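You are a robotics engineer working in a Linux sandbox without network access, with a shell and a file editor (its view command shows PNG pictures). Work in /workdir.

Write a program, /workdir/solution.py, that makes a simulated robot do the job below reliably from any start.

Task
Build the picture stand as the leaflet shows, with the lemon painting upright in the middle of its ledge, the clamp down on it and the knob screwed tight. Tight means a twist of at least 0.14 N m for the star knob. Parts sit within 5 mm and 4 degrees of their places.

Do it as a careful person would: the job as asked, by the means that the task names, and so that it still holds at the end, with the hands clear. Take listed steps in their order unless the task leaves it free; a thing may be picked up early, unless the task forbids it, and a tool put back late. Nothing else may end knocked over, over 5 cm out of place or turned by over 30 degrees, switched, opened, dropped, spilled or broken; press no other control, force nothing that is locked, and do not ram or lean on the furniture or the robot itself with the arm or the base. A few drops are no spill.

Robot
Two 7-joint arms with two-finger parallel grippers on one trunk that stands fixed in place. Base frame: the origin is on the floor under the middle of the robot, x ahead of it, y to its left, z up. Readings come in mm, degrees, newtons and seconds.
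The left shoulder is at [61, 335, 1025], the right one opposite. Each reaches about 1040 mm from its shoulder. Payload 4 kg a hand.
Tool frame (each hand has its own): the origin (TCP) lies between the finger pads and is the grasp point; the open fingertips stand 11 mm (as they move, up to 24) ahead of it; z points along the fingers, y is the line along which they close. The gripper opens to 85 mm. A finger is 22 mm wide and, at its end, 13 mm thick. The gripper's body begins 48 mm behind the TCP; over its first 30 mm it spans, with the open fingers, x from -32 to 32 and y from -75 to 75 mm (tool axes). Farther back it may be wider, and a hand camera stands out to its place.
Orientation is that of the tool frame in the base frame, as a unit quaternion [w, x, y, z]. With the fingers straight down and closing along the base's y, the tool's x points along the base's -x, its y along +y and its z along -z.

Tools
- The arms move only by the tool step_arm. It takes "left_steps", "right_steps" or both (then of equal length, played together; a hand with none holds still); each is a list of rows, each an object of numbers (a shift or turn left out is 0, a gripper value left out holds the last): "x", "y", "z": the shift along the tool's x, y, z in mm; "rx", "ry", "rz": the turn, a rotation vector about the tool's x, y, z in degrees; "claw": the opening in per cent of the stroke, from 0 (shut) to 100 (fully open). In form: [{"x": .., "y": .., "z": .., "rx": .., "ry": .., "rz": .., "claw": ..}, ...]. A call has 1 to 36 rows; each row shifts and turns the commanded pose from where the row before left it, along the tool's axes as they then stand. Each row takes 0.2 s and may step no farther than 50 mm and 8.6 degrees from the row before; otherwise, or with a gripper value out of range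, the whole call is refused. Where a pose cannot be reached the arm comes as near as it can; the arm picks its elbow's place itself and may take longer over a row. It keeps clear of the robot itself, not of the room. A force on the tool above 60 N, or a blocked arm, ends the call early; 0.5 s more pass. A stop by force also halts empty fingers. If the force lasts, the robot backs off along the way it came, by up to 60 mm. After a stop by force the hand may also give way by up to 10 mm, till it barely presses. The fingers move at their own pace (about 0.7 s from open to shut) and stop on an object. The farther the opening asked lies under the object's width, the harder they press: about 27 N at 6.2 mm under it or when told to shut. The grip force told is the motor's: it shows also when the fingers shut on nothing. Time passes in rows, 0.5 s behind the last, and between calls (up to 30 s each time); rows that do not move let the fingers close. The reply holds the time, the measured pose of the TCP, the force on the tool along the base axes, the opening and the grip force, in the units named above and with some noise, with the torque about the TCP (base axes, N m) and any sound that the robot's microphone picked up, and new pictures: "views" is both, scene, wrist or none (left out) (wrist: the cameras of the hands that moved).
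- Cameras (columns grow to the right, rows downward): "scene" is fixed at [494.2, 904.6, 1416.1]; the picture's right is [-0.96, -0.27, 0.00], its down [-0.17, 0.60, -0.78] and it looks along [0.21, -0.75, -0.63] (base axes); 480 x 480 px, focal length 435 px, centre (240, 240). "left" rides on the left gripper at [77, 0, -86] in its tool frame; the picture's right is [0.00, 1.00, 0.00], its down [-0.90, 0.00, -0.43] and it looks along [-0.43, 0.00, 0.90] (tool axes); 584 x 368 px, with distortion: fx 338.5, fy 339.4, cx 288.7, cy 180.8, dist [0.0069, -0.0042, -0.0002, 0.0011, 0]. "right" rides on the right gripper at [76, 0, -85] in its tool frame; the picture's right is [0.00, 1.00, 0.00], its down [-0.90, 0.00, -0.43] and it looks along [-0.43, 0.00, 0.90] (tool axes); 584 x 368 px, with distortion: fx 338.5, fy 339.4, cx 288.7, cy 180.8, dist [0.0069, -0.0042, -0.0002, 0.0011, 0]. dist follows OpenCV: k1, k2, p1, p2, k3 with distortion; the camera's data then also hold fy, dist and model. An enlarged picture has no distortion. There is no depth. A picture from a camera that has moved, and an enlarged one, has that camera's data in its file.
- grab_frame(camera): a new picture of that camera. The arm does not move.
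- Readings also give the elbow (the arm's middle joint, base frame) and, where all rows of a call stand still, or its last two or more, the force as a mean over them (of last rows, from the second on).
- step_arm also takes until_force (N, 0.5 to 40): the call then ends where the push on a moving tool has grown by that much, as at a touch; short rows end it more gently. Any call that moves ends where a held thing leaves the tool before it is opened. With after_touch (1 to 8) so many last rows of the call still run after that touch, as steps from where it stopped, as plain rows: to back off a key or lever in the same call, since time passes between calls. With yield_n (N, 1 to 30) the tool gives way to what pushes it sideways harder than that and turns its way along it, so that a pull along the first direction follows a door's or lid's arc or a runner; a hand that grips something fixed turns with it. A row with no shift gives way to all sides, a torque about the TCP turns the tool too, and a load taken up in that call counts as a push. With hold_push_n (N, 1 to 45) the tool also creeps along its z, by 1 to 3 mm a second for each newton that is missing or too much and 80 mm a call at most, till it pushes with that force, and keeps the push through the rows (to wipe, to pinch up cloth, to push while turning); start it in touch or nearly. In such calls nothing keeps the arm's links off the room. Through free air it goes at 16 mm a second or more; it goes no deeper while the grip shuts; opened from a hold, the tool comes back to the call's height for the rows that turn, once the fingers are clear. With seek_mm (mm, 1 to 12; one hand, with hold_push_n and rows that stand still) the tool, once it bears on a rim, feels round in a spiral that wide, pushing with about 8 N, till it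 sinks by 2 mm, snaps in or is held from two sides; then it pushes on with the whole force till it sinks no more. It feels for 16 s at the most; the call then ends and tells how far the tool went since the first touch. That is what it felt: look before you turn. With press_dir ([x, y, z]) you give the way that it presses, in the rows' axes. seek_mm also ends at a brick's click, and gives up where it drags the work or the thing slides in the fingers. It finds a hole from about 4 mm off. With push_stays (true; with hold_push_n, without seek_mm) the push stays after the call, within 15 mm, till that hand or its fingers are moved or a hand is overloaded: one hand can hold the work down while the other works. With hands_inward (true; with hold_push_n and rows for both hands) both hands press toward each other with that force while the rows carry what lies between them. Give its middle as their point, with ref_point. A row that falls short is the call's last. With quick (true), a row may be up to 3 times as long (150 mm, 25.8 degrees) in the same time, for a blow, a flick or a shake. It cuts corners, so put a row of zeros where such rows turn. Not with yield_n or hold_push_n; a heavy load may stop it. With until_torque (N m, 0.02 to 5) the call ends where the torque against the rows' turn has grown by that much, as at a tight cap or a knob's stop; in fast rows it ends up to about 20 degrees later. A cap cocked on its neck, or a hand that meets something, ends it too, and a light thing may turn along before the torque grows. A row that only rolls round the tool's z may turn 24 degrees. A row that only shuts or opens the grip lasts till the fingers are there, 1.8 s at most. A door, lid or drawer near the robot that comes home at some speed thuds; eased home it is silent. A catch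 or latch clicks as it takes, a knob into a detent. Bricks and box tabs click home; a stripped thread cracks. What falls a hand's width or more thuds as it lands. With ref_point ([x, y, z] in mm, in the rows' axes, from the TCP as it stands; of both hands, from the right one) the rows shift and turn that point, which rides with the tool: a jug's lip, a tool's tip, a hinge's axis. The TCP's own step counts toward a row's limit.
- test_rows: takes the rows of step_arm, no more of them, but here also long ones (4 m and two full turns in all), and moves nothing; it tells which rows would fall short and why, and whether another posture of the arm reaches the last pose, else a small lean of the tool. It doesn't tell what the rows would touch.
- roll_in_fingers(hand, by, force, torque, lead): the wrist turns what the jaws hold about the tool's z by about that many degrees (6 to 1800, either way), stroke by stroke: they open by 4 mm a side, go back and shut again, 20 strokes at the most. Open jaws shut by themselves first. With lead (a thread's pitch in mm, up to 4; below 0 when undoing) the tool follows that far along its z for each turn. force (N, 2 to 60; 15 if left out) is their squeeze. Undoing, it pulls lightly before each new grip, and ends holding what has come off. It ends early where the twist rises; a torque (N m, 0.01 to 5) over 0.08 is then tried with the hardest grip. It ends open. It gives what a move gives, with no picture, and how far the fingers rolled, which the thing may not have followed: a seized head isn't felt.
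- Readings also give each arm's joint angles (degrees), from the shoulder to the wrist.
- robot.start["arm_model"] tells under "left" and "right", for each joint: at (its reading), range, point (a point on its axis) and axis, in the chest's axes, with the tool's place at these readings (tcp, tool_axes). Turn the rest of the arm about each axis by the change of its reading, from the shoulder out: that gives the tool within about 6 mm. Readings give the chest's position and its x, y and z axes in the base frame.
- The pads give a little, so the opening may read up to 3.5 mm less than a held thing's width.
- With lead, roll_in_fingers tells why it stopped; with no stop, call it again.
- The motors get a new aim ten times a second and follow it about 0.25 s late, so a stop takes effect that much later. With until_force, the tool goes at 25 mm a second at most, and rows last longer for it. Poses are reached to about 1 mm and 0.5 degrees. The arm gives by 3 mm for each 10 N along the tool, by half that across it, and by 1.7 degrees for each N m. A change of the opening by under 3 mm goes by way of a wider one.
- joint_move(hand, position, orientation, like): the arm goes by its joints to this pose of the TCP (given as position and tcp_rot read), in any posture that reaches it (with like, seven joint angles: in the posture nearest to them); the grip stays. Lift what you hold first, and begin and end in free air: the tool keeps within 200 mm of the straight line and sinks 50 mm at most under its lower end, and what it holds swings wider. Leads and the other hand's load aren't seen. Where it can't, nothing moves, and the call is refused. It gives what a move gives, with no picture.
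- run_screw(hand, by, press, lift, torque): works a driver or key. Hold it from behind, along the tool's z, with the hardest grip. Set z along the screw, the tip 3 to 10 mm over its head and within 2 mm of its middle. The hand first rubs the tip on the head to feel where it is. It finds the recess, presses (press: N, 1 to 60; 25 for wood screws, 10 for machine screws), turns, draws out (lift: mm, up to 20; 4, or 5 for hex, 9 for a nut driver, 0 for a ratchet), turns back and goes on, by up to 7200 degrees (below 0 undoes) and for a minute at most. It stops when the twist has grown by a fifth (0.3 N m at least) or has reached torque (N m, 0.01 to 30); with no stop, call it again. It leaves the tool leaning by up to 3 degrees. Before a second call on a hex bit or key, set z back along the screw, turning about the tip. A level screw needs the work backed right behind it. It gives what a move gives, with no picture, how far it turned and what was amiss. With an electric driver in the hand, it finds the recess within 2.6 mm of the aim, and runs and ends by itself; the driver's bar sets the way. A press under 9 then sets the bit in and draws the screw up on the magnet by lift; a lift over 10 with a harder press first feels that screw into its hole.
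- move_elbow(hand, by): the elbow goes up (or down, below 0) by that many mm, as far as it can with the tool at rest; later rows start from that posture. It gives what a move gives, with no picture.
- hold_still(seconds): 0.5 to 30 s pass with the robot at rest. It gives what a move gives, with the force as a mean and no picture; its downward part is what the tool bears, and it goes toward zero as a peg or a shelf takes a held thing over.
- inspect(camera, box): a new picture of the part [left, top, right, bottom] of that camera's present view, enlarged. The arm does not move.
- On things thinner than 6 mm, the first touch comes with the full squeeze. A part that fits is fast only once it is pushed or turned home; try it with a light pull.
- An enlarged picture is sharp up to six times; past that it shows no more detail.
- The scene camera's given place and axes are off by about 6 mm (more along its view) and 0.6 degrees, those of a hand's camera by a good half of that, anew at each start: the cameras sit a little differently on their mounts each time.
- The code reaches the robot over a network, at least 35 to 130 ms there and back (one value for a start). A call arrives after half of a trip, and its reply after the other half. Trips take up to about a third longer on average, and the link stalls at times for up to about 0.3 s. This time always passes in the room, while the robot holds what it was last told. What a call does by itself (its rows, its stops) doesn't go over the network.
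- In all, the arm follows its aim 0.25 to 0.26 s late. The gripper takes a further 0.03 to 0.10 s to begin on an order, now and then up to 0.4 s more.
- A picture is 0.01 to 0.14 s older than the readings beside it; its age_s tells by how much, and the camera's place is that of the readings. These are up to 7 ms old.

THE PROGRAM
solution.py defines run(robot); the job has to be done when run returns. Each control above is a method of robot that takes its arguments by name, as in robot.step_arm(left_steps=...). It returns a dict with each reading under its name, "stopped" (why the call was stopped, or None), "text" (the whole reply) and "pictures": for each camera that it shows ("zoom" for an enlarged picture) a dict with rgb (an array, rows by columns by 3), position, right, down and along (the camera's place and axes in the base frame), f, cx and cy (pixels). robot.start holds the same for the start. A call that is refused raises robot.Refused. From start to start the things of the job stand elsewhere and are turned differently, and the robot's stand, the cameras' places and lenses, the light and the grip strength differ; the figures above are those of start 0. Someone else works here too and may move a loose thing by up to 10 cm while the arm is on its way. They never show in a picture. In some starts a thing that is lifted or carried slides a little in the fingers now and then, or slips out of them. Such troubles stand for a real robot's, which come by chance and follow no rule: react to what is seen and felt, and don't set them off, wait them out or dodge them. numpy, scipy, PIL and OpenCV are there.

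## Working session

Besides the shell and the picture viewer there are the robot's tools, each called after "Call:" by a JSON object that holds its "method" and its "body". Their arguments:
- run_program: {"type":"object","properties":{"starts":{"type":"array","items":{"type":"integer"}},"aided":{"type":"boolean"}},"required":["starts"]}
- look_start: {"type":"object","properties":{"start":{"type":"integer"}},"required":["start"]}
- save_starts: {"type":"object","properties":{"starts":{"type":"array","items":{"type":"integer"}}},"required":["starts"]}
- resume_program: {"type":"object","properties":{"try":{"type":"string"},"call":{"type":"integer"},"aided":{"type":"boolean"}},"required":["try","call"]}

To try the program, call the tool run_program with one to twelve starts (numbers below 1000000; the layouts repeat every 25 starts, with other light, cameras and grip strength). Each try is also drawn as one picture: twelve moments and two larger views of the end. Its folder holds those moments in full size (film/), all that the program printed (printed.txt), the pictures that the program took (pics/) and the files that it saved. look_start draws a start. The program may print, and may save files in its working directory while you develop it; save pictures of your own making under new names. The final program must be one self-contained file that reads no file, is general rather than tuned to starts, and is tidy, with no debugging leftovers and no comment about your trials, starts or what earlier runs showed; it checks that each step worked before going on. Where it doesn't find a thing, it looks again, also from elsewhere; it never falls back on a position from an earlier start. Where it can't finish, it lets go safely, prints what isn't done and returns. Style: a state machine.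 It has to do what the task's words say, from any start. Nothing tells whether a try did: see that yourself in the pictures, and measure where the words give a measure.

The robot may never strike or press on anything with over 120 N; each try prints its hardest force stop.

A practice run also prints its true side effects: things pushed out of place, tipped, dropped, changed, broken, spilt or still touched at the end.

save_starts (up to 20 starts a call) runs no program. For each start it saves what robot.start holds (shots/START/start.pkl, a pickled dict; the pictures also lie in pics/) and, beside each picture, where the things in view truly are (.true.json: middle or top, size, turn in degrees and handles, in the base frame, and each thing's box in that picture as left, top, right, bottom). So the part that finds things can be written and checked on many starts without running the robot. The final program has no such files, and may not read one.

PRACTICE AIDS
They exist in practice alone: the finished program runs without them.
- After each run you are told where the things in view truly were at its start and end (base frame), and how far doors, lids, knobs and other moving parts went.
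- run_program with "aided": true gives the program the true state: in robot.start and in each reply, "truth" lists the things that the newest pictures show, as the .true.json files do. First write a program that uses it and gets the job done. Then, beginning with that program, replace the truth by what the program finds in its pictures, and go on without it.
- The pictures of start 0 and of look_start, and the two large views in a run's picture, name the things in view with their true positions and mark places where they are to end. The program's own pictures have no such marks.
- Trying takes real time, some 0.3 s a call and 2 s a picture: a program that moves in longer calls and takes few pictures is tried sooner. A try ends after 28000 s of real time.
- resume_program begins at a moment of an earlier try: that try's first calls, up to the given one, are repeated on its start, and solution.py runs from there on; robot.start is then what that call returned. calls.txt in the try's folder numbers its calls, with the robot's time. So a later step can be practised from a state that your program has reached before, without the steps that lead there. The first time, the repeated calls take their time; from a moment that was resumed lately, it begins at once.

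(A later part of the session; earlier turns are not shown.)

```bash
cd /workdir; cat dev/d_plan.py dev/e_arm.py
```

```text
# ---------------------------------------------------------- motion planning

SWIVELS = np.arange(-90.0, 91.0, 15.0)
JOINT_COST = np.array([1.0, 1.0, 0.7, 0.8, 0.6, 0.7, 0.45])


class Space:
    """Where one arm may go among fixed obstacles, with a given opening and load."""

    def __init__(self, kin, obstacles, robot, opening=85.0, load=None):
        self.kin, self.obstacles, self.robot = kin, obstacles, robot
        self.hand = hand_boxes(opening)
        self.tool = self.hand if load is None else Boxes.join([self.hand, load])
        self.above_table = obstacles.some(obstacles.centre[:, 2] > TABLE_HEIGHT)

    def clearance(self, q, cap=40.0, with_tool=True):
        """Room in mm; the links and the rest of the robot get an extra margin."""
        q = np.atleast_2d(q)
        if len(q) > 300:
            return np.concatenate([self.clearance(q[i:i + 300], cap, with_tool) for i in range(0, len(q), 300)])
        T, points = self.kin.forward(q)
        limbs, tool = limb_boxes(self.kin, points), self.tool.at(T)
        outer = Boxes(limbs.centre[:, :4], limbs.axes[:, :4], limbs.half[:4], limbs.radius[:4])
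        room = gap(Boxes.join([tool] * with_tool + [limbs.grown(8.0)]), self.obstacles, cap)
        room = np.minimum(room, gap(Boxes.join([tool, outer]), self.robot, cap + 15.0) - 15.0)
        shoulder, upper = points[:, 1:2], points[:, 3:4] - points[:, 1:2]
        along = np.clip(((tool.centre - shoulder) * upper).sum(2, keepdims=True) / self.kin.upper ** 2, -0.7, 1)
        own = np.linalg.norm(tool.centre - shoulder - along * upper, axis=2)
        return np.minimum(room, (own - np.linalg.norm(self.tool.half, axis=1) - 70.0).min(1))

    def postures(self, poses, margin=6.0):
        """All postures for poses (n, 4, 4) as (index of the pose, joints, swivel, flip)."""
        index, swivel, flip = (g.ravel() for g in np.meshgrid(np.arange(len(poses)), SWIVELS, (1.0, -1.0)))
        wrist = poses[:, :3, 3] - self.kin.hand * poses[:, :3, 2]
        ok = (np.linalg.norm(wrist - self.kin.shoulder, axis=1) < self.kin.upper + self.kin.fore)[index]
        index, swivel, flip = index[ok], swivel[ok], flip[ok]
        q = self.kin.inverse(poses[index], swivel, flip) if len(index) else np.zeros((0, 7))
        ok = self.kin.margin(q) > margin
        return index[ok], q[ok], swivel[ok], flip[ok]

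    def follow(self, q, poses):
        """Joint tracks (n, m, 7) along poses (n, m, 4, 4) with least joint motion; nan if lost."""
        q, track = q.copy(), []
        for k in range(poses.shape[1]):
            for _ in range(3):
                T = self.kin.forward(q)[0]
                w = Rotation.from_matrix(poses[:, k, :3, :3] @ T[:, :3, :3].transpose(0, 2, 1)).as_rotvec()
                e = np.concatenate([poses[:, k, :3, 3] - T[:, :3, 3], 300.0 * w], 1)
                J = self.kin.jacobian(q)
                Jt = J.transpose(0, 2, 1)
                q = q + np.degrees(Jt @ np.linalg.solve(J @ Jt + 25.0 * np.eye(6), e[..., None]))[..., 0]
            track.append(np.where(np.linalg.norm(e, axis=1, keepdims=True) < 2.0, q, np.nan))
        return np.stack(track, 1)

    def tracks(self, paths, near=None):
        """For each tool path (n, m, 4, 4) that the arm can follow: (its index, a cost, the joint track)."""
        if not len(paths):
            return []
        index, q, swivel, _ = self.postures(paths[:, 0], 8.0)
        if not len(q):
            return []
        track = np.concatenate([q[:, None], self.follow(q, paths[index, 1:])], 1)
        margin = self.kin.margin(track).min(1)
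        cost = np.maximum(25.0 - margin, 0.0) + 0.12 * np.abs(swivel)
        cost += 0.3 * np.maximum(20.0 - np.abs(track[..., 5]).min(1), 0.0)
        cost += 0.1 * np.abs(np.diff(track, axis=1)).max(2).sum(1)
        if near is not None:
            cost += 0.03 * np.linalg.norm((q - near) * JOINT_COST, axis=1)
        found = []
        for i in np.unique(index[margin > 6.0]):
            rows = np.flatnonzero((index == i) & (margin > 6.0))
            for row in rows[np.argsort(cost[rows])][:8]:
                room = self.clearance(track[row, ::2], 30.0, False).min()
                if room > 8.0 and self.clearance(q[row], 10.0)[0] > 6.0:
                    found.append((i, cost[row] + 0.5 * (30.0 - room), track[row]))
                    if room > 25.0:
                        break
        return found

    def segment_free(self, a, b, need):
        """The room asked for grows from what the ends have to the full need."""
        steps = max(2, int(np.abs(b - a) @ (0.5, 0.5, 0.4, 0.4, 0.25, 0.25, 0.15)) + 2)
        q = np.linspace(a, b, steps)
        return all((self.clearance(part, 30.0) >= need(part)).all()
                   for part in (q[::4], q[2::4], q[1::2]) if len(part))

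    def route(self, start, goal, rng, room=22.0):
        """A list of joint waypoints from start to goal, or None."""
        ends = np.array([start, goal])
        have = np.minimum(self.clearance(ends) - 1.5, room)

        def need(q):
            away = np.abs(q[:, None] - ends).max(2)
            return np.minimum((have + 0.6 * away).min(1), room)

        if self.segment_free(start, goal, need):
            return [goal]
        path = self.detour(start, goal, rng, need) or self.grow_trees(start, goal, rng, need)
        if path is None:
            return None
        i, short = 0, []
        while i < len(path) - 1:
            i = next(j for j in range(len(path) - 1, i, -1)
                     if j == i + 1 or self.segment_free(path[i], path[j], need))
            short.append(path[i])
        return short

    def detour(self, start, goal, rng, need):
        spread = np.array([25.0, 25.0, 25.0, 25.0, 25.0, 25.0, 20.0]) * rng.uniform(0.3, 1.5, (400, 1))
        via = start + rng.uniform(0.0, 1.0, (400, 1)) * (goal - start) + spread * rng.normal(size=(400, 7))
        via = via[self.kin.margin(via) > 5.0]
        via = via[self.clearance(via) >= 35.0]
        cost = sum(np.linalg.norm((via - q) * JOINT_COST, axis=1) for q in (start, goal))
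        for q in via[np.argsort(cost)[:40]]:
            if self.segment_free(start, q, need) and self.segment_free(q, goal, need):
                return [start, q, goal]
        return None

    def grow_trees(self, start, goal, rng, need):
        trees = [([start], [-1]), ([goal], [-1])]
        low = np.maximum(np.minimum(start, goal) - 70.0, self.kin.low + 5.0)
        high = np.minimum(np.maximum(start, goal) + 70.0, self.kin.high - 5.0)

        def extend(tree, target):
            i = int(np.argmin(np.linalg.norm((np.array(tree[0]) - target) * JOINT_COST, axis=1)))
            d = target - tree[0][i]
            q = tree[0][i] + d * min(1.0, 25.0 / (np.linalg.norm(d * JOINT_COST) + 1e-9))
            if not self.segment_free(tree[0][i], q, need):
                return None
            tree[0].append(q)
            tree[1].append(i)
            return q

        def branch(tree):
            i = len(tree[0]) - 1
            while i >= 0:
                yield tree[0][i]
                i = tree[1][i]

        for k in range(1200):
            q = extend(trees[k % 2], rng.uniform(low, high))
            while q is not None:
                reached = extend(trees[1 - k % 2], q)
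                if reached is None:
                    break
                if np.allclose(reached, q):
                    return list(branch(trees[0]))[::-1] + list(branch(trees[1]))[1:]
        return None

    def astray(self, q, wanted):
        """Whether posture q differs from the wanted one by more than a roll of joints in line."""
        points = self.kin.forward(np.array([q, wanted]))[1]
        return np.linalg.norm(points[0] - points[1], axis=1).max() > 90.0 or np.abs(q - wanted).max() > 90.0

    def legs(self, a, b):
        """Cuts a joint segment till the tool stays near the straight line on each leg."""
        p = self.kin.forward(np.linspace(a, b, 13))[0][:, :3, 3]
        astray = np.linalg.norm(p - np.linspace(p[0], p[-1], 13), axis=1).max()
        if astray < 110.0 and p[:, 2].min() > min(p[0, 2], p[-1, 2]) - 25.0:
            return [b]
        middle = (a + b) / 2
        return self.legs(a, middle) + self.legs(middle, b)


# --------------------------------------------------------------- the robot

CAMERA_MOUNT = frame((76.8, 0.0, -85.3), np.array([[0.0, -0.9026, -0.4305],
                                                   [1.0, 0.0, 0.0],
                                                   [0.0, -0.4305, 0.9026]]) / (1.0, 1.0000086, 1.0000086))
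LENS = np.array([338.5, 289.0, 181.0])
PICTURE_SIZE = np.array([584.0, 368.0])


class Trouble(Exception):
    """A step did not go as planned."""


class Arm:
    """One arm: its readings, its commanded pose and its camera."""

    def __init__(self, rig, name):
        self.rig, self.name = rig, name
        start = rig.robot.start
        self.kin = Kinematics(start["arm_model"][name], np.array(start["chest position"]))
        self.mount = CAMERA_MOUNT.copy()
        self.table_colour = None
        self.aim = self.pose
        self.load = None
        self.moving = False

    def reading(self, key):
        return self.rig.readings[f"{self.name}_{key}"]

    @property
    def pose(self):
        w, x, y, z = self.reading("tcp_rot")
        return frame(self.reading("position"), Rotation.from_quat([x, y, z, w]).as_matrix())

    @property
    def joints(self):
        return np.array(self.reading("joint angles"), float)

    @property
    def opening(self):
        return float(self.reading("finger_gap"))

    @property
    def force(self):
        return np.array(self.reading("ft_force"), float)

    def boxes(self, with_load=True):
        groups = [limb_boxes(self.kin, self.kin.forward(self.joints)[1]).item(0),
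                  hand_boxes(self.opening).at(self.pose)]
        if self.load and with_load:
            groups.append(self.load.shape.boxes.at(self.pose @ self.load.hold))
        return Boxes.join(groups)

    def step(self, rows, **options):
        """Plays rows; returns why they were cut short, or None."""
        stopped = self.rig.call("step_arm", **{f"{self.name}_steps": rows}, **options)
        self.moving = bool(stopped) or any(set(row) - {"claw"} for row in rows[-2:])
        if stopped or "hold_push_n" in options or "yield_n" in options:
            self.aim = self.pose
        else:
            for row in rows:
                v = [row.get(k, 0.0) for k in ("x", "y", "z", "rx", "ry", "rz")]
                self.aim = self.aim @ frame(v[:3], rot(v[3:]))
        return stopped

    def rows_to(self, goals, pace):
        rows, last = [], self.aim
        for goal in goals:
            distance, angle = difference(last, goal)
            n = int(max(1, np.ceil(distance / pace), np.ceil(angle / min(6.0, 1.0 + pace / 3.0))))
            poses = [between(last, goal, k / n) for k in range(n + 1)]
            for a, b in zip(poses, poses[1:]):
                d = inv(a) @ b
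                values = np.r_[d[:3, 3], rotvec(d[:3, :3])]
                rows.append(dict(zip(("x", "y", "z", "rx", "ry", "rz"), map(float, values))))
            last = goal
        return rows

    def line(self, *goals, pace=20.0, rest=0, **options):
        """Straight moves through the goals at pace mm a row, then rest rows at a standstill."""
        rows = self.rows_to(goals, pace) + [{}] * rest
        for i in range(0, len(rows), 36):
            stopped = self.step(rows[i:i + 36], **options)
            if stopped:
                return stopped
        return None

    def settle(self, goal, tolerance=0.3, tries=4):
        """Trims the commanded pose till the measured one is at the goal."""
        for _ in range(tries):
            distance, angle = difference(self.pose, goal)
            if distance < tolerance and angle < 0.6 * tolerance:
                break
            self.line(self.aim @ between(np.eye(4), inv(self.pose) @ goal, 0.8), pace=5.0, rest=2)

    def wait(self, seconds=0.5):
        self.rig.call("hold_still", seconds=seconds)

    def steady(self):
        if self.moving:
            self.wait(0.8)
            self.moving = False

    def grip(self, opening):
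        self.step([{"claw": float(np.clip(opening / 0.85, 0.0, 100.0))}])

    def swing(self, q):
        T = self.kin.forward(q)[0][0]
        x, y, z, w = Rotation.from_matrix(T[:3, :3]).as_quat()
        stopped = self.rig.call("joint_move", hand=self.name, position=(T[:3, 3]).tolist(),
                                orientation=[w, x, y, z], like=q.tolist())
        self.aim, self.moving = self.pose if stopped else T, True
        return stopped


class Rig:
    """The robot and its latest readings."""

    def __init__(self, robot):
        self.robot = robot
        self.readings = dict(robot.start)
        self.arms = {name: Arm(self, name) for name in HANDS}

    def call(self, method, **arguments):
        try:
            reply = getattr(self.robot, method)(**arguments)
        except self.robot.Refused as refusal:
            raise Trouble(f"{method} was refused: {refusal}") from None
        self.readings.update(reply)
        return reply["stopped"]

    def other(self, arm):
        return self.arms["left" if arm.name == "right" else "right"]
```

```bash
cd /workdir; cat build.sh; cat dev/f_pic.py dev/g_shape.py dev/h_parts.py
```

```text
#!/bin/bash
# usage: build.sh letters [extra files]
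cd /workdir/dev; L=$1; shift
cat $(for ((i=0;i<${#L};i++)); do ls ${L:$i:1}_*.py; done) "$@" > ../solution.py
python3 -c "import ast;ast.parse(open('/workdir/solution.py').read())"; wc -l ../solution.py
# ---------------------------------------------------------------- pictures

class Picture:
    """A hand camera's picture, tied to the pose that the tool had."""

    def __init__(self, data, arm, position, blockers):
        self.arm, self.blockers = arm, blockers
        self.rgb = np.ascontiguousarray(data["rgb"])
        self.height, self.width = self.rgb.shape[:2]
        self.f = float(data["f"])
        self.centre = np.array([data["cx"], data["cy"]]) - 0.5
        if "dist" in data:
            given = np.array([[self.f, 0, self.centre[0]], [0, data["fy"], self.centre[1]], [0, 0, 1]])
            square = given.copy()
            square[1, 1] = self.f
            maps = cv2.initUndistortRectifyMap(given, np.array(data["dist"], float), None, square,
                                               (self.width, self.height), cv2.CV_32FC1)
            self.rgb = cv2.remap(self.rgb, *maps, cv2.INTER_CUBIC, borderMode=cv2.BORDER_REPLICATE)
        axes = Rotation.from_matrix(np.stack([data[k] for k in ("right", "down", "along")], 1))
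        self.tool = frame(position, axes.as_matrix() @ CAMERA_MOUNT[:3, :3].T)
        self.tone = cv2.GaussianBlur(np.sqrt(self.rgb.astype(np.float32) / 255.0), (0, 0), 0.6)

    @property
    def pose(self):
        return self.tool @ self.arm.mount

    def project(self, points, pose=None):
        """Pixels and depths of base-frame points."""
        c = apply(inv(self.pose if pose is None else pose), points)
        depth = np.maximum(c[..., 2], 1e-3)
        return self.centre + self.f * c[..., :2] / depth[..., None], depth

    def rays(self, pixels):
        xy = (pixels - self.centre) / self.f
        return np.concatenate([xy, np.ones(xy.shape[:-1] + (1,))], -1)

    def on_plane(self, pixels, z):
        T = self.pose
        d = self.rays(pixels) @ T[:3, :3].T
        return T[:3, 3] + d * (z - T[2, 3]) / d[..., 2:]

    def inside(self, pixels, border=0.0):
        return ((pixels >= border) & (pixels <= (self.width - 1 - border, self.height - 1 - border))).all(-1)

    def unblocked(self, hiders=None):
        """Mask of the pixels that neither the robot nor the hiders cover."""
        mask = np.full((self.height, self.width), 255, np.uint8)
        b = self.blockers if hiders is None else Boxes.join([self.blockers, hiders])
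        solids = Boxes(b.centre, b.axes, b.half + b.radius[:, None] + 2.0, b.radius)
        for corners in solids.corners().reshape(-1, 8, 3):
            pixels, depth = self.project(corners)
            if depth.min() > 15.0:
                cv2.fillConvexPoly(mask, cv2.convexHull(pixels.clip(-4000, 4000).astype(np.int32)), 0)
        mask[:3] = mask[-3:] = mask[:, :3] = mask[:, -3:] = 0
        return mask

    def from_above(self, image, grid, z, mode=cv2.INTER_LINEAR):
        """The image redrawn on a level plane; rows run along x and columns along y."""
        T = inv(self.pose)
        K = np.array([[self.f, 0, self.centre[0]], [0, self.f, self.centre[1]], [0, 0, 1]])
        plane = np.array([[0, grid.step, grid.x0], [grid.step, 0, grid.y0], [0, 0, z], [0, 0, 1]])
        H = K @ T[:3] @ plane
        out = cv2.warpPerspective(image, H, grid.shape[::-1], flags=mode | cv2.WARP_INVERSE_MAP)
        rows, columns = np.ogrid[:grid.shape[0], :grid.shape[1]]
        out[H[2, 0] * columns + H[2, 1] * rows + H[2, 2] < 20.0] = 0
        return out


class Grid:
    def __init__(self, x0, x1, y0, y1, step):
        self.x0, self.y0, self.step = x0, y0, step
        self.shape = (int((x1 - x0) / step), int((y1 - y0) / step))

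    def place(self, row, column):
        return np.stack([self.x0 + row * self.step, self.y0 + column * self.step], -1)


def grain_matches(pictures, table):
    """Pixels of the same spots of the table's grain in pairs of pictures."""
    grid = Grid(450.0, 1050.0, -700.0, 850.0, 1.0)
    maps = []
    for picture in pictures:
        grey = picture.from_above(picture.tone.mean(2), grid, table, cv2.INTER_CUBIC)
        detail = cv2.GaussianBlur(grey, (0, 0), 0.9) - cv2.GaussianBlur(grey, (0, 0), 4.0)
        detail /= np.sqrt(cv2.GaussianBlur(detail ** 2, (0, 0), 8.0)) + 0.002
        seen = picture.from_above(picture.unblocked(), grid, table, cv2.INTER_NEAREST)
        calm = cv2.blur(np.abs(cv2.GaussianBlur(grey, (0, 0), 2.0) - cv2.GaussianBlur(grey, (0, 0), 6.0)), (5, 5))
        usable = cv2.erode(seen & ((calm < 0.022) * np.uint8(255)), np.ones((25, 25), np.uint8))
        maps.append((np.clip(128 + 45 * detail, 0, 255).astype(np.uint8), usable))
    matches = []
    for i, j in itertools.combinations(range(len(pictures)), 2):
        spots = cv2.goodFeaturesToTrack(maps[i][0], 150, 0.05, 14, mask=maps[i][1] & maps[j][1], blockSize=11)
        if spots is None:
            continue
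        spots = spots[:, 0].astype(int)
        spots = spots[((spots > 30) & (spots < np.array(grid.shape[::-1]) - 31)).all(1)]
        start = []
        for c, r in spots:
            score = cv2.matchTemplate(maps[j][0][r - 30:r + 31, c - 30:c + 31],
                                      maps[i][0][r - 13:r + 14, c - 13:c + 14], cv2.TM_CCOEFF_NORMED)
            _, best, _, (dc, dr) = cv2.minMaxLoc(score)
            if best > 0.65:
                start.append((c, r, c + dc - 17, r + dr - 17))
        if len(start) < 6:
            continue
        a, b = (np.array(start, np.float32)[:, k:k + 2].copy() for k in (0, 2))
        b, found, _ = cv2.calcOpticalFlowPyrLK(maps[i][0], maps[j][0], a, b, winSize=(25, 25), maxLevel=0,
                                               flags=cv2.OPTFLOW_USE_INITIAL_FLOW)
        pixels = []
        for picture, spot in ((pictures[i], a), (pictures[j], b)):
            xy = grid.place(spot[:, 1], spot[:, 0])[found[:, 0] > 0].astype(float)
            pixels.append(picture.project(np.c_[xy, np.full(len(xy), table)])[0])
        matches.append((pictures[i], pictures[j], *pixels))
    return matches


def calibrate(arms, pictures):
    """Finds where the cameras sit on their mounts; returns the table's height."""
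    def residuals(x):
        for arm, v in zip(arms, x[:12].reshape(2, 6)):
            arm.mount = frame(CAMERA_MOUNT[:3, 3] + v[:3], CAMERA_MOUNT[:3, :3] @ rot(v[3:]))
        z = TABLE_HEIGHT + x[12]
        return np.concatenate([(p.on_plane(a, z) - q.on_plane(b, z))[:, :2] for p, q, a, b in matches])

    def solve(x, scales, table_spread):
        spread = np.r_[np.tile([3.0, 3.0, 6.0, 0.5, 0.5, 0.5], 2), table_spread]
        share = np.concatenate([np.full(len(m[2]), 10.0 / (10 + len(m[2]))) for m in matches])
        for scale in scales:
            r = residuals(x)
            J = np.stack([(residuals(x + 0.01 * e) - r).ravel() / 0.01 for e in np.eye(13)], 1)
            w = np.repeat(3.0 * share / (1.0 + (r ** 2).sum(1) / scale ** 2) ** 2, 2)
            x = x - np.linalg.solve((J.T * w) @ J + np.diag(spread ** -2.0), (J.T * w) @ r.ravel() + x / spread ** 2)
        return x

    x = np.zeros(13)
    for scales in ((8.0, 4.0, 2.0, 1.0, 0.7), (1.0, 0.7, 0.7, 0.7)):
        matches = grain_matches(pictures, TABLE_HEIGHT + x[12])
        if sum(len(m[2]) for m in matches) < 60:
            raise Trouble("too little of the table's grain was seen to calibrate the cameras")
        x = solve(x, scales, 30.0)
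        residuals(x)
    free = x[12]
    if abs(x[12]) < 3.0:
        x = solve(x, (0.7, 0.7), 0.02)
    if np.median(np.linalg.norm(residuals(x), axis=1)) > 1.0:
        raise Trouble("the cameras' calibration did not settle")
    print("table", free, np.median(np.linalg.norm(residuals(x), axis=1)), x.round(2))  # DEV
    return TABLE_HEIGHT + x[12]


# ------------------------------------------------------------ part models

class Shape:
    """A rigid model: boxes for collisions and hiding, edge samples for matching pictures."""

    def __init__(self):
        self.boxes = Boxes.of([])
        self.rows = np.zeros((0, 14))

    def edge(self, a, b, n1, n2, radius):
        """A convex edge from a to b between faces with normals n1 and n2, rounded by radius."""
        a, b, n1, n2 = (np.asarray(v, float) for v in (a, b, n1, n2))
        length = np.linalg.norm(b - a)
        n = int(length / 1.5 + 0.73)
        ends = min(0.3, (min(radius, 3.0) + 0.5) / length) if n > 2 else 0.0
        t = ends + (1 - 2 * ends) * (np.arange(n) + 0.5) / max(n, 1)
        core = a + t[:, None] * (b - a) - radius * (n1 + n2) / (1.0 + n1 @ n2)
        rest = np.r_[unit(b - a), n1, n2, radius, length / max(n, 1)]
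        self.rows = np.r_[self.rows, np.c_[core, np.tile(rest, (n, 1))]]

    def outline(self, points, normal, radius, closed=True):
        """The rim of a face; the face lies to the left, seen from outside."""
        points = np.asarray(points, float)
        for a, b in zip(points if closed else points[:-1], np.roll(points, -1, 0)):
            self.edge(a, b, normal, unit(np.cross(b - a, normal)), radius)

    def block(self, span, radius=1.0, T=np.eye(4), edges=True):
        box = Boxes.of([span]).at(T)
        self.boxes = Boxes.join([self.boxes, box])
        c, A, h = box.centre[0], box.axes[0].T, box.half[0]
        for i, s, t in itertools.product(range(3 * edges), (-1, 1), (-1, 1)):
            j, k = (i + 1) % 3, (i + 2) % 3
            middle = c + s * h[j] * A[j] + t * h[k] * A[k]
            self.edge(middle - h[i] * A[i], middle + h[i] * A[i], s * A[j], t * A[k], radius)

    def hole(self, x, z, half_x, half_y, up, T=np.eye(4)):
        corners = [(x + s * half_x, t * half_y, z) for s, t in ((1, 1), (1, -1), (-1, -1), (-1, 1))]
        self.outline(apply(T, corners[::up]), up * T[:3, 2], 1.5)

    def ring(self, T, radius, inward=False, rounding=0.3):
        a = np.linspace(0, 2 * np.pi, max(12, int(radius * 3)), endpoint=False)[::-1 if inward else 1]
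        self.outline(apply(T, radius * 1.01 * np.c_[np.cos(a), np.sin(a), 0 * a]), T[:3, 2], rounding)

    def rod(self, radius, z0, z1):
        side = radius * 0.7
        self.block((-side, side, -side, side, z0, z1), edges=False)
        for s, t in itertools.product((-1, 1), repeat=2):
            self.edge((s * radius, t * radius, z0), (s * radius, t * radius, z1), s * EX, t * EY, radius)

    def taper(self, levels):
        """A tip whose section goes through the levels (z, half width, half thickness)."""
        for (z0, x0, y0), (z1, x1, y1) in zip(levels, levels[1:]):
            self.block((-x1, x1, -y1, y1, z0, z1), edges=False)
            for s, t in itertools.product((-1, 1), repeat=2):
                self.edge((s * x0, t * y0, z0), (s * x1, t * y1, z1),
                          unit((s * (z1 - z0), 0, x0 - x1)), unit((0, t * (z1 - z0), y0 - y1)), 0.4)
        self.outline([(x1, y1, z1), (-x1, y1, z1), (-x1, -y1, z1), (x1, -y1, z1)], EZ, 0.4)

    def finish(self):
        """Drops the samples that lie on joints between blocks."""
        core, n1, n2, radius = self.rows[:, :3], self.rows[:, 6:9], self.rows[:, 9:12], self.rows[:, 12:13]
        corner = core + radius * (n1 + n2) / (1.0 + (n1 * n2).sum(1, keepdims=True))
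        covered = []
        for a, b in ((1, 1), (1, -1), (-1, 1)):
            d = (corner + 0.6 * (a * n1 + b * n2))[:, None] - self.boxes.centre
            covered.append((np.abs(np.einsum("pbi,bij->pbj", d, self.boxes.axes)) < self.boxes.half).all(2).any(1))
        rim = ~covered[0] & ~covered[1] & covered[2]
        self.rows = self.rows[~np.any(covered, 0) | (rim & (radius[:, 0] == 1.5)) | (radius[:, 0] < 0.5)]
        corners = self.boxes.corners()
        self.middle = (corners.min(0) + corners.max(0)) / 2
        self.size = np.linalg.norm(corners - self.middle, axis=1).max()
        return self

    def resting_poses(self, twins):
        """The ways it can lie on a table, centred over the origin, the steadiest first."""
        points = self.boxes.corners()
        weight = np.average(self.boxes.centre, 0, self.boxes.half.prod(1))
        found = []
        for plane in np.unique(ConvexHull(points).equations.round(4), axis=0):
            down, height = plane[:3], -(plane[:3] @ weight + plane[3])
            if any((twin[:3, :3] @ down) @ other > 0.97 for twin in twins for _, other, _ in found):
                continue
            R = tool_frame((0, 0, 0), -down, np.cross(-down, EX if abs(down[0]) < 0.8 else EY))[:3, :3].T
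            foot = ((points - weight) @ R.T)[np.abs(points @ down + plane[3]) < 0.3, :2]
            margin = -ConvexHull(foot, qhull_options="QJ").equations[:, 2].max()
            if margin > 0.11 * height:
                middle = R @ self.middle
                found.append((margin / height, down, frame((-middle[0], -middle[1], -plane[3]), R)))
        return [T for _, _, T in sorted(found, key=lambda f: -f[0])]


BEAM = shift(0.0, -22.5, 46.0) @ turn(EX, -12.0)
MORTISE = 28.0
MAST_TOP = 290.0 - MORTISE
POST_SPACING = 90.0
INSERT = shift(0.0, -17.0, 36.0) @ turn(EX, 90.0)
STAR = (29.0, 42.7)


def base_shape():
    s = Shape()
    for k in (1, -1):
        s.block((k * 114.2, k * 135.8, -102.3, 102.3, 0, 38), 3.0)
    s.block((-117, 117, 62.3, 87.5, 9.5, 29), 3.0)
    s.block((-114, 114, -30, 22, -33.8, 0), T=BEAM)
    s.hole(0, 0, 14.0, 7.0, 1, BEAM)
    for k in (1, -1):
        s.hole(k * POST_SPACING, 0, 10.0, 8.0, 1, BEAM)
    return s.finish()


def mast_shape():
    s = Shape()
    s.block((-14, 14, -7, 7, 0, 273.5))
    s.taper([(273.5, 14, 7), (283.3, 12.3, 5.4), (290, 7.5, 3.5)])
    s.rows = s.rows[np.abs(s.rows[:, 2] - 272.5) > 0.01]
    return s.finish()


def post_shape():
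    s = Shape()
    s.block((-10, 10, -8, 8, 0, 163))
    s.block((-6, 6, -5, 5, 163, 181))
    return s.finish()


def ledge_shape():
    s = Shape()
    s.block((-110, 110, -44, -9.2, 0, 13))
    s.block((-110, 110, -44, -35, 12.99, 21))
    s.block((-26, 26, -13.9, 16.7, 0, 36))
    s.hole(0, 36, 14.45, 7.4, 1)
    s.hole(0, 0, 14.45, 7.4, -1)
    return s.finish()


def rail_shape():
    s = Shape()
    s.block((-110, 110, -14, 14, 0, 18))
    for z, up in ((18, 1), (0, -1)):
        s.hole(0, z, 14.45, 7.45, up)
        for k in (1, -1):
            s.hole(k * POST_SPACING, z, 6.45, 5.4, up)
    return s.finish()


def painting_shape():
    s = Shape()
    s.block((-100, 100, -8.6, 8.6, 0, 160), 0.6)
    return s.finish()


def clamp_shape():
    s = Shape()
    s.block((-25, 25, -16.5, 16.4, 0, 54))
    s.block((-25, 25, -42.4, -16.5, 0, 9))
    s.block((-25, 25, -42.4, -33.3, -8, 0))
    s.hole(0, 54, 14.5, 7.35, 1)
    s.hole(0, 0, 14.5, 7.35, -1)
    s.ring(INSERT, 5.4)
    s.ring(INSERT, 3.2, True)
    return s.finish()


def knob_shape():
    s = Shape()
    s.rod(3.0, 0, 12.5)
    s.rod(7.0, 12.5, STAR[0])
    s.ring(shift(z=12.5) @ turn(EX, 180), 7.0, rounding=0.45)
    a = np.radians(np.arange(12) * 30.0)
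    star = np.tile([15.6, 12.1], 6)[:, None] * np.c_[np.cos(a), np.sin(a), 0 * a]
    s.outline(star + STAR[1] * EZ, EZ, 1.0)
    s.outline(star[::-1] + STAR[0] * EZ, -EZ, 1.0)
    for k in range(0, 12, 2):
        s.edge(star[k] + STAR[0] * EZ, star[k] + STAR[1] * EZ, unit(np.cross(star[k] - star[k - 1], EZ)),
               unit(np.cross(star[k + 1] - star[k], EZ)), 2.0)
    for k in range(3):
        s.block((-7, 7, -12, 12, *STAR), T=turn(EZ, 60 * k), edges=False)
    return s.finish()


def rest_shape():
    s = Shape()
    for k in (1, -1):
        s.block((-60, 60, k * 9.2, k * 35, 0, 22))
    s.block((-60, 60, -9.2, 9.2, 0, 5.7), edges=False)
    return s.finish()


def block_shape():
    s = Shape()
    s.block((-30, 30, -30, 30, 0, 19))
    s.ring(shift(z=19), 3.6, True)
    return s.finish()


class Grip:
    """Tool poses, in a part's frame, that close on two opposite faces of a box of it."""

    def __init__(self, shape, span, axis, anchors, cost, T=np.eye(4),
                 depths=(1.0, 3.0, 5.0, 9.0, 14.0), angles=np.arange(0.0, 360.0, 15.0)):
        low, high = np.array(span, float).reshape(3, 2).T
        self.width = high[axis] - low[axis]
        closing, tip = np.eye(3)[axis], fingertip(self.width)
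        turns = np.array([tool_frame((0, 0, 0), rot(closing, a) @ np.roll(closing, 1), side * closing)
                          for a in angles for side in (1, -1)])
        t, a, d = (g.ravel() for g in np.meshgrid(range(len(turns)), range(len(anchors)), depths))
        poses = turns[t]
        poses[:, :3, 3] = np.array(anchors, float)[a] + poses[:, :3, 2] * (d - tip)[:, None]
        pad = np.array([(x, 0, tip - z, 1) for x in np.linspace(-9, 9, 5) for z in np.linspace(1.5, 34.5, 12)])
        spots = (poses @ pad.T)[:, :3].transpose(0, 2, 1)
        area = 13.2 * ((spots > low) & (spots < high)).all(2).sum(1)
        poses = T @ poses
        room = np.minimum(*(gap(hand_boxes(self.width + 12.0).at(poses @ shift(z=-back)), shape.boxes, 10.0)
                            for back in (0.0, 20.0)))
        keep = (area > 110.0) & (room > 2.5)
        self.poses = poses[keep]
        self.cost = (50.0 * np.maximum(0.0, 1.0 - area / 330.0) + np.broadcast_to(cost, len(anchors))[a])[keep]


def stick_grips(shape, half_x, half_y, length, best):
    heights = np.arange(55.0, length - 20.0, 15.0)
    span, anchors = (-half_x, half_x, -half_y, half_y, 0, length), heights[:, None] * EZ
    return [Grip(shape, span, axis, anchors, 0.15 * np.abs(heights - best) + 10.0 * axis) for axis in (0, 1)]


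def base_grips(shape):
    places = np.arange(-80.0, 81.0, 20.0)
    return [Grip(shape, (-114, 114, -30, 22, -34, 0), 1, [(x, -4, -17) for x in places],
                 0.4 * np.abs(places), BEAM, depths=(3.0, 7.0, 11.0))]


def ledge_grips(shape):
    places = np.array([-95.0, -75.0, -55.0, 55.0, 75.0, 95.0])
    sleeve = [(0, y, z) for y in (-6, 0, 6) for z in (18, 24, 29)]
    return [Grip(shape, (-26, 26, -13.9, 16.7, 0, 36), 0, sleeve, 0.0, depths=(3.0, 8.0, 13.0)),
            Grip(shape, (-110, 110, -44, -9.2, 0, 13), 1, [(x, -26.6, 6.5) for x in places], 0.3 * np.abs(places)),
            Grip(shape, (-110, 110, -44, -35, 0, 21), 2, [(x, -30, 10.5) for x in places], 0.4 * np.abs(places))]


def rail_grips(shape):
    places = np.arange(-90.0, 91.0, 15.0)
    return [Grip(shape, (-110, 110, -14, 14, 0, 18), axis, [(x, 0, 9) for x in places],
                 0.15 * np.abs(places), depths=(-2.0, 1.0, 3.0, 5.0, 7.0, 11.0)) for axis in (1, 2)]


def painting_grips(shape):
    rim = [(x, 0, z) for x in np.arange(-90.0, 91.0, 15.0) for z in (8, 152)]
    rim += [(x, 0, z) for x in (-92, 92) for z in np.arange(20.0, 141.0, 20.0)]
    return [Grip(shape, (-100, 100, -8.6, 8.6, 0, 160), 1, rim, [0.25 * abs(x) for x, _, _ in rim],
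                 depths=(3.0, 7.0, 12.0))]


def clamp_grips(shape):
    span, depths = (-25, 25, -16.5, 16.4, 0, 54), (3.0, 8.0, 13.0)
    return [Grip(shape, span, 0, [(0, 0, z) for z in (18, 27, 36)], (2.0, 0.0, 2.0), depths=depths),
            Grip(shape, span, 1, [(x, 0, 34) for x in (-10, 0, 10)], 15.0, depths=depths),
            Grip(shape, span, 2, [(x, 0, 27) for x in (-10, 0, 10)], 15.0, depths=depths)]


def knob_grips(shape):
    span = (-9, 9, -13.5, 13.5, *STAR)
    return [Grip(shape, span, 1, [(0, 0, 36)], 0.0, turn(EZ, a), depths=(2.0, 6.0)) for a in (0, 60, 120)]


class Part:
    """A thing on the table: its model, its place in the stand and what is known of it.

    The seat is given in the beam's frame, and the entry is the lift above the seat at which the
    part first meets the stand. Twins are the turns that leave it the same.
    """

    def __init__(self, name, shape, material, usual, grips=None, seat=None, entry=0.0, twins=()):
        self.name, self.shape, self.material, self.seat, self.entry = name, shape, material, seat, entry
        self.grips = grips(shape) if grips else []
        self.twins = self.lookalikes = [np.eye(4), *twins]
        self.rests = [moved(usual, -apply(usual, shape.middle) * (1, 1, 0))]
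        self.rests += [T for T in shape.resting_poses(self.twins)
                       if all(T[2, :3] @ (usual @ twin)[2, :3] < 0.97 for twin in self.twins)]
        self.pose = None
        self.hold = None
        self.fitted = False

    def boxes(self):
        return self.shape.boxes.at(self.pose)


def half_turns(height):
    return [turn(EZ, 180)] + [shift(z=height) @ turn(axis, 180) for axis in (EX, EY)]


def make_parts():
    upright, lying, clamp_seat = np.eye(4), turn(EX, -90), shift(z=173.0)
    parts = [Part("base", base_shape(), "beech", upright, base_grips),
             Part("mast", mast_shape(), "beech", shift(z=7) @ lying, lambda s: stick_grips(s, 14, 7, 273, 100),
                  shift(z=-MORTISE), MORTISE, [turn(EZ, 180)])]
    parts += [Part(f"{side} post", post_shape(), "beech", shift(z=8) @ lying,
                   lambda s: stick_grips(s, 10, 8, 163, 85), shift(x, 0, -MORTISE), MORTISE, [turn(EZ, 180)])
              for side, x in (("right", POST_SPACING), ("left", -POST_SPACING))]
    parts += [Part("ledge", ledge_shape(), "beech", upright, ledge_grips, shift(), MAST_TOP),
              Part("rail", rail_shape(), "beech", upright, rail_grips, shift(z=163.0 - MORTISE), 127.0,
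                   half_turns(18.0)),
              Part("painting", painting_shape(), "canvas", shift(z=6), painting_grips, shift(0, -24.0, 13.0), 23.0),
              Part("clamp", clamp_shape(), "beech", shift(z=16.4) @ lying, clamp_grips, clamp_seat, MAST_TOP - 173.0),
              Part("knob", knob_shape(), "plastic", upright, knob_grips, clamp_seat @ INSERT, 0.0,
                   [turn(EZ, a) for a in range(60, 360, 60)]),
              Part("rest", rest_shape(), "walnut", upright, twins=[turn(EZ, 180)]),
              Part("block", block_shape(), "walnut", upright, twins=[turn(EZ, a) for a in (90, 180, 270)])]
    parts = {part.name: part for part in parts}
    parts["painting"].lookalikes = [np.eye(4)] + half_turns(160.0)
    return parts
```

```bash
cd /workdir; cat dev/i_fit.py dev/j_find.py
```

```text
# ----------------------------------------------------------- model fitting

def visible_edges(shape, T, picture, blockers, spacing=4.0):
    """Edge samples in view: model points, model tangents, whether outline, and length in mm."""
    camera = picture.pose
    eye = apply(inv(T), camera[:3, 3])
    pixel = np.linalg.norm(eye - shape.middle) / picture.f
    stride = max(1, int(spacing * pixel / 1.5))
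    rows = shape.rows[stride // 2::stride]
    core, tangent, n1, n2, radius = rows[:, :3], rows[:, 3:6], rows[:, 6:9], rows[:, 9:12], rows[:, 12:13]
    view = unit(eye - core)
    f1, f2 = (view * n1).sum(1), (view * n2).sum(1)
    crease = (f1 > 0.06) & (f2 > 0.06)
    side = unit(np.cross(tangent, view))
    side *= np.sign((side * (n1 + n2)).sum(1, keepdims=True))
    normal = np.where(crease[:, None], unit(n1 + n2), side)
    points = core + radius * normal
    keep = np.maximum(f1, f2) > 0.0
    keep &= ~(crease & ((radius[:, 0] > 2.5) | ((n1 * n2).sum(1) > 0.5)))
    keep &= np.abs((tangent * view).sum(1)) < 0.95
    placed = apply(T, points)
    keep &= picture.inside(picture.project(placed, camera)[0], 5.0) & (placed[:, 2] > TABLE_HEIGHT + 3.5)
    index = np.flatnonzero(keep)
    index = index[~hidden(eye, points[index] + 1.2 * view[index], shape.boxes, 1.0)]
    index = index[~hidden(camera[:3, 3], apply(T, points[index] + 1.2 * view[index]), blockers, 0.3)]
    return points[index], tangent[index], ~crease[index], rows[index, 13] * stride


def image_normals(picture, T, points, tangents):
    pixels, depth = picture.project(apply(T, points))
    along = unit(picture.project(apply(T, points + 0.5 * tangents))[0] - pixels)
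    return pixels, along, along[:, ::-1] * (1, -1), depth / picture.f


def edge_candidates(picture, pixels, along, normals, reach):
    """Offsets in pixels and strengths of the three best edges across each sample."""
    offsets = np.arange(-reach - 3, reach + 4, dtype=float)
    spots = (pixels[:, None, None] + normals[:, None, None] * offsets[:, None]
             + along[:, None, None] * np.array([-3.0, -1.0, 1.0, 3.0])[:, None, None]).astype(np.float32)
    spots = spots.reshape(len(pixels), -1, 2)
    profile = cv2.remap(picture.tone, spots, None, cv2.INTER_LINEAR, borderMode=cv2.BORDER_REPLICATE)
    profile = profile.reshape(len(pixels), 4, -1, 3).mean(1)
    slope = (profile[:, 3:-1] - profile[:, 1:-3]) * 0.75 + (profile[:, 4:] - profile[:, :-4]) * 0.125
    chroma = slope - slope.mean(2, keepdims=True)
    g = np.sqrt((slope ** 2).mean(2) + 6.0 * (chroma ** 2).mean(2))
    left, middle, right = g[:, :-2], g[:, 1:-1], g[:, 2:]
    strength = np.where((middle >= left) & (middle > right), middle, 0.0)
    fine = offsets[3:-3] + 0.5 * (left - right) / np.minimum(left - 2 * middle + right, -1e-6)
    best = np.argsort(-strength, 1)[:, :3]
    return np.take_along_axis(fine, best, 1), np.take_along_axis(strength, best, 1)


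class Evidence:
    """The edges found in some pictures near where a model pose predicts them."""

    def __init__(self, shape, poses, pictures, blockers, reach):
        self.items = []
        for T, picture, solids in zip(poses, pictures, blockers):
            points, tangents, outline, length = visible_edges(shape, T, picture, solids)
            if len(points) < 4:
                continue
            pixels, along, normals, scale = image_normals(picture, T, points, tangents)
            span = int(np.clip(reach / np.median(scale), 3, 45))
            offsets, strength = edge_candidates(picture, pixels, along, normals, span)
            quality = strength ** 2 / (strength ** 2 + 0.025 ** 2) * (strength > 0.008)
            quality *= 0.5 + 0.5 * strength / (strength.max(1, keepdims=True) + 1e-6)
            self.items.append(dict(picture=picture, points=points, normals=normals, scale=scale, length=length,
                                   outline=outline, quality=quality,
                                   found=(pixels * normals).sum(1)[:, None] + offsets))

    @staticmethod
    def misses(item, T):
        """Distances in mm from the predicted edge to each candidate."""
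        pixels = item["picture"].project(apply(T, item["points"]))[0]
        return (item["found"] - (pixels * item["normals"]).sum(1)[:, None]) * item["scale"][:, None]

    @staticmethod
    def pull(item, T, slack):
        """Residual and weight of each sample, with the candidates judged at the given slack."""
        sigma = np.hypot(np.where(item["outline"], 0.2, 0.4), 0.35 * item["scale"])
        width = np.hypot(slack, 1.5 * sigma)
        miss = Evidence.misses(item, T)
        like = item["quality"] / (1.0 + (miss / width[:, None]) ** 2 / 2) ** 2
        best = like.argmax(1)[:, None]
        miss, like = (np.take_along_axis(v, best, 1)[:, 0] for v in (miss, like))
        return miss, like, like * item["length"] / 15.0 / (sigma ** 2 + 0.25 * slack ** 2)


class Fit:
    def __init__(self, pose, support, seen, spread):
        self.pose, self.support, self.seen, self.spread = pose, support, seen, spread


def fit_pose(shape, T, pictures, blockers, spread, reach=6.0, axes=None, anchor=None, carriers=None):
    """Refines pose T on the pictures' edges.

    spread holds the prior's six deviations (mm, degrees) along the given axes about the anchor's
    point. With carriers, T is relative to each picture's carrier frame, as for a held part.
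    """
    carriers = carriers or [np.eye(4)] * len(pictures)
    pivot = frame(apply(T, shape.middle) if anchor is None else anchor, axes)
    local = inv(pivot) @ T
    spread = np.asarray(spread, float)
    free = np.flatnonzero(spread > 0)
    x, H, support, seen = np.zeros(6), np.eye(len(free)), 0.0, 0.0

    def posed(v):
        return pivot @ frame(v[:3], rot(v[3:])) @ local

    schedule = [reach]
    while schedule[-1] > 1.0:
        schedule.append(schedule[-1] / 2)
    for window in schedule:
        evidence = Evidence(shape, [C @ posed(x) for C in carriers], pictures, blockers, window + 0.5)
        frames = [carriers[pictures.index(item["picture"])] for item in evidence.items]
        now, nudged = posed(x), [posed(x + 0.01 * np.eye(6)[k]) for k in free]
        slopes = [np.stack([(Evidence.misses(item, C @ now) - Evidence.misses(item, C @ P))[:, 0] / 0.01
                            for P in nudged], 1) for item, C in zip(evidence.items, frames)]
        for slack in window * np.array([0.5, 0.35, 0.25, 0.2] if window > 1.0 else [0.4, 0.2, 0.0, 0.0]):
            H, g = np.diag(spread[free] ** -2.0), -x[free] / spread[free] ** 2
            support = seen = 0.0
            now = posed(x)
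            for item, C, J in zip(evidence.items, frames, slopes):
                miss, like, w = Evidence.pull(item, C @ now, slack)
                H, g = H + (J.T * w) @ J, g + (J.T * w) @ miss
                counts = item["length"] * np.where(item["outline"], 1.0, 0.5)
                support, seen = support + like @ counts, seen + counts.sum()
            x[free] += np.linalg.solve(H, g)
    left = np.zeros(6)
    left[free] = np.sqrt(np.diag(np.linalg.inv(H)))
    return Fit(posed(x), support / max(seen, 1.0), seen, left)


# ------------------------------------------------------------ finding things

DIRECTIONS = 16
LEMON_SPOTS = {"lemon": ((-35, 48), (35, 48), (0, 72)), "teal": ((-70, 130), (70, 130), (40, 145), (-40, 145)),
               "cloth": ((-85, 12), (85, 12))}


def table_colour(pictures, table):
    grid = Grid(560.0, 900.0, -420.0, 600.0, 8.0)
    return np.median(np.concatenate([
        p.from_above(p.tone, grid, table)[p.from_above(p.unblocked(), grid, table, cv2.INTER_NEAREST) > 0]
        for p in pictures]), 0)


def colour_of(picture, material, blur=1.0):
    """An image in which the material stands out from the table, and a mask of where it may be."""
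    ratio = cv2.GaussianBlur(picture.tone, (0, 0), blur) / picture.arm.table_colour + 0.02
    light, blue = ratio.mean(2), ratio[..., 2] / ratio[..., 0]
    if material == "beech":
        return np.log(light), (light > 1.06) & (blue < 1.13)
    if material == "walnut":
        purple = np.log(ratio[..., 0] * ratio[..., 2] / ratio[..., 1] ** 2)
        return 6.0 * np.clip(purple, 0.0, 0.06), (purple > 0.025) & (blue < 1.11)
    if material == "plastic":
        return np.log(blue), (light < 1.15) & (blue > 1.17) & (blue < 1.42)
    if material == "canvas":
        return np.clip((blue - 1.3) / 0.2, 0.0, 1.0) * light ** 2 * 0.5, blue > 1.35
    masks = {"teal": blue > 1.4, "lemon": blue < 0.75, "cloth": (blue > 1.07) & (blue < 1.35),
             "paper": (light > 1.15) & (blue > 1.13), "off table": blue > 1.09}
    return light, masks[material]


class Overhead:
    """Where a material and its edges lie on level planes, by the vote of several pictures."""

    def __init__(self, pictures, grid, material, hiders=None):
        self.grid, self.layers, self.sources = grid, {}, []
        for picture in pictures:
            scale = (picture.pose[2, 3] - TABLE_HEIGHT + 40.0) / picture.f
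            contrast, mask = colour_of(picture, material, float(np.clip(0.6 * grid.step / scale, 0.8, 6.0)))
            seen = picture.unblocked(hiders) > 0
            self.sources.append((picture, np.dstack([contrast, mask, seen]).astype(np.float32)))

    def layer(self, z):
        """Edge strength by outward direction, the material's share, and the number of views."""
        z = 4.0 * round(z / 4.0)
        if z not in self.layers:
            total = np.zeros((4,) + self.grid.shape, np.float32)
            for picture, image in self.sources:
                contrast, mask, seen = cv2.split(picture.from_above(image, self.grid, z))
                seen = cv2.erode((seen > 0.99).astype(np.float32), np.ones((3, 3)))
                gx, gy = (-cv2.Sobel(contrast, cv2.CV_32F, *order, scale=0.125) for order in ((0, 1), (1, 0)))
                norm = np.sqrt(gx ** 2 + gy ** 2 + 0.03 ** 2)
                total += seen * np.stack([gx / norm, gy / norm, mask, seen])
            gx, gy, share = total[:3] / np.maximum(total[3], 1.0)
            size = np.hypot(gx, gy) + 1e-6
            angles = np.arange(DIRECTIONS) * 2 * np.pi / DIRECTIONS
            edges = [np.maximum(gx * float(np.cos(a)) + gy * float(np.sin(a)), 0) ** 3 / size ** 2 for a in angles]
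            self.layers[z] = [cv2.dilate(e, np.ones((2, 2))) for e in edges], share, total[3]
        return self.layers[z]


def top_outline(shape, rest):
    """Points of a resting shape's outline from above, with outward angles and weights."""
    rows = shape.rows
    n1, n2, tangent = (rows[:, k:k + 3] @ rest[:3, :3].T for k in (6, 9, 3))
    outward = unit(np.cross(tangent, EZ))
    outward *= np.sign((outward * (n1 + n2)).sum(1, keepdims=True))
    points = apply(rest, rows[:, :3]) + rows[:, 12:13] * (outward + 0.5 * EZ)
    keep = (np.maximum(n1[:, 2], n2[:, 2]) > 0.3) & (np.minimum(n1[:, 2], n2[:, 2]) < 0.1)
    keep &= (np.abs(tangent[:, 2]) < 0.7) & (np.abs((outward * (n1 + n2)).sum(1)) > 0.3)
    beside = points + 2.5 * outward
    beside[:, 2] = -5.0
    keep &= ~hidden(1e5 * EZ, beside, shape.boxes.at(rest))
    points, angle = points[keep], np.arctan2(outward[keep, 1], outward[keep, 0])
    side = np.round(angle / (np.pi / 2) + 0.01).astype(int) % 4
    chosen = [np.flatnonzero(side == k) for k in range(4)]
    chosen = [c[np.linspace(0, len(c) - 1, min(len(c) // 2 + 1, 12)).astype(int)] for c in chosen if len(c)]
    return [(points[c], angle[c]) for c in chosen]


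def likely_poses(part, rest, overhead, table, count=6):
    """The best matches of a resting part's outline, as (score, pose)."""
    grid, sides = overhead.grid, top_outline(part.shape, rest)
    period = 360.0
    for twin in part.lookalikes:
        R = (rest @ twin @ inv(rest))[:3, :3]
        if R[2, 2] > 0.99 and abs(heading(R)) > 1.0:
            period = min(period, abs(heading(R)))
    reach = max(np.linalg.norm(points[:, :2], axis=1).max() for points, _ in sides)
    yaws = np.linspace(0.0, period, int(np.radians(period) * max(reach, 35.0) / (2.2 * grid.step)) + 1)[:-1]
    pad, (h, w) = int(reach / grid.step) + 4, grid.shape
    padded = {}

    def shifted(z, index, xy):
        key = round(z / 4.0), index
        if key not in padded:
            edges, share, _ = overhead.layer(z)
            padded[key] = np.pad(share if index is None else edges[index], pad)
        r, c = np.round(xy / grid.step).astype(int) + pad
        return padded[key][r:r + h, c:c + w]

    peaks = []
    for yaw in yaws:
        R = rot(EZ, yaw)[:2, :2]
        edge, inside = np.ones((h, w), np.float32), np.zeros((h, w), np.float32)
        for points, angles in sides:
            angles = angles + np.radians(yaw)
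            bins = np.round(angles * DIRECTIONS / (2 * np.pi)).astype(int) % DIRECTIONS
            spots, heights = points[:, :2] @ R.T, table + points[:, 2]
            inner = spots - 4.5 * np.c_[np.cos(angles), np.sin(angles)]
            edge *= 0.15 + sum(shifted(*v) for v in zip(heights, bins, spots)) / len(spots)
            inside += sum(shifted(z, None, xy) for z, xy in zip(heights[::3], inner[::3])) / len(inner[::3])
        score = (edge ** (1.0 / len(sides)) - 0.15) * (0.3 + 0.7 * inside / len(sides))
        for _ in range(3):
            _, best, _, (c, r) = cv2.minMaxLoc(score)
            peaks.append((best, *grid.place(r - 0.5, c - 0.5), yaw))
            cv2.circle(score, (c, r), int(15.0 / grid.step), 0.0, -1)
    kept = []
    for peak in sorted(peaks, reverse=True):
        if len(kept) < count and all(np.hypot(peak[1] - k[1], peak[2] - k[2]) > 14.0
                                     or abs(wrap((peak[3] - k[3]) * 360.0 / period)) * period / 360.0 > 20.0
                                     for k in kept):
            kept.append(peak)
    return [(score, frame((x, y, table), rot(EZ, yaw)) @ rest) for score, x, y, yaw in kept]


def lemons_seen(T, pictures, blockers):
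    """From -1 to 1: how well the colours on the painting's face agree with the pose T."""
    votes = []
    for picture, solids in zip(pictures, blockers):
        eye = picture.pose[:3, 3]
        if unit(apply(inv(T), eye) - 80.0 * EZ)[1] > -0.2:
            continue
        for material, spots in LEMON_SPOTS.items():
            points = apply(T, [(x, -9.0, z) for x, z in spots])
            pixels = picture.project(points)[0]
            pixels = pixels[picture.inside(pixels, 3.0) & ~hidden(eye, points, solids)].round().astype(int)
            if len(pixels):
                votes += list(2.0 * colour_of(picture, material)[1][pixels[:, 1], pixels[:, 0]] - 1.0)
    return sum(votes) / (len(votes) + 2.0)


def refit(part, T, pictures, things, reach=6.0, shift_spread=4.0):
    """Refines the pose of a part that lies on the table."""
    blockers = [Boxes.join([p.blockers, things]) for p in pictures]
    spread = (shift_spread, shift_spread, 0, 0, 0, 1.5 + 50.0 * shift_spread / part.shape.size)
    return fit_pose(part.shape, T, pictures, blockers, spread, reach)


def locate(part, pictures, overhead, rests, things, table):
    """The best reading of where a part lies, clear of the known things, as (quality, fit)."""
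    candidates = [c for rest in rests for c in likely_poses(part, rest, overhead, table, 8)]
    candidates.sort(key=lambda c: -c[0])
    candidates = [(score, T) for score, T in candidates if gap(part.shape.boxes.at(T[None]), things)[0] > -5.0]
    results = [(0.0, None)]
    for score, T in candidates[:5]:
        if score < max(0.2, 0.7 * candidates[0][0]):
            break
        fit = refit(part, T, pictures, things)
        quality = np.sqrt(score * fit.support) * min(1.0, fit.seen / 60.0)
        if part.material == "canvas":
            blockers = [Boxes.join([p.blockers, things]) for p in pictures]
            agreement, k = max((lemons_seen(fit.pose @ twin, pictures, blockers), -k)
                               for k, twin in enumerate(part.lookalikes))
            fit.pose, quality = fit.pose @ part.lookalikes[-k], quality * (0.8 + 0.3 * agreement)
        results.append((quality, fit))
    print("   ", part.name, [round(float(r[0]), 2) for r in results[1:]])  # DEV
    return max(results, key=lambda r: r[0])


def survey_room(room, pictures):
    """Finds the table's front edge, the wall at its right end and the leaflet's foot."""
    grid = Grid(380.0, 1200.0, -800.0, 800.0, 4.0)
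    xs, ys = grid.place(np.arange(grid.shape[0]), np.zeros(grid.shape[0]))[:, 0], grid.y0 + 4.0 * np.arange(grid.shape[1])
    _, off, views_seen = Overhead(pictures, grid, "off table").layer(room.table)

    def border(places, share, seen):
        """Where, along the places, what isn't the table gives way to the table."""
        vote = np.cumsum((2.0 * share - 1.0) * np.minimum(seen, 20.0))
        return places[np.argmax(vote)] + grid.step / 2 if vote.max() > 40.0 else None

    seen = views_seen > 0
    middle = seen & (np.abs(ys - 50.0) < 450.0)
    room.front = border(xs[xs < 700], *(v[xs < 700] for v in share_of(off, middle, 1))) or room.front
    band = seen & ((xs > room.front + 30.0) & (xs < 900.0))[:, None]
    wall = border(ys[ys < -400], *(v[ys < -400] for v in share_of(off, band, 0)))
    room.wall = room.wall if wall is None else wall + 5.0
    paper = (Overhead(pictures, grid, "paper").layer(room.table)[1] > 0.7) & (xs > 760.0)[:, None] & (ys > room.wall + 200.0)
    paper = ndimage.binary_opening(ndimage.binary_closing(paper, iterations=2), iterations=2)
    labels, n = ndimage.label(paper)
    if n:
        sheet = labels == 1 + np.argmax(np.bincount(labels.ravel())[1:])
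        foot = np.c_[xs[sheet.argmax(0)], ys][sheet.any(0)]
        room.place_leaflet(foot)


def share_of(values, where, axis):
    count = where.sum(axis)
    return (values * where).sum(axis) / np.maximum(count, 1), count
```

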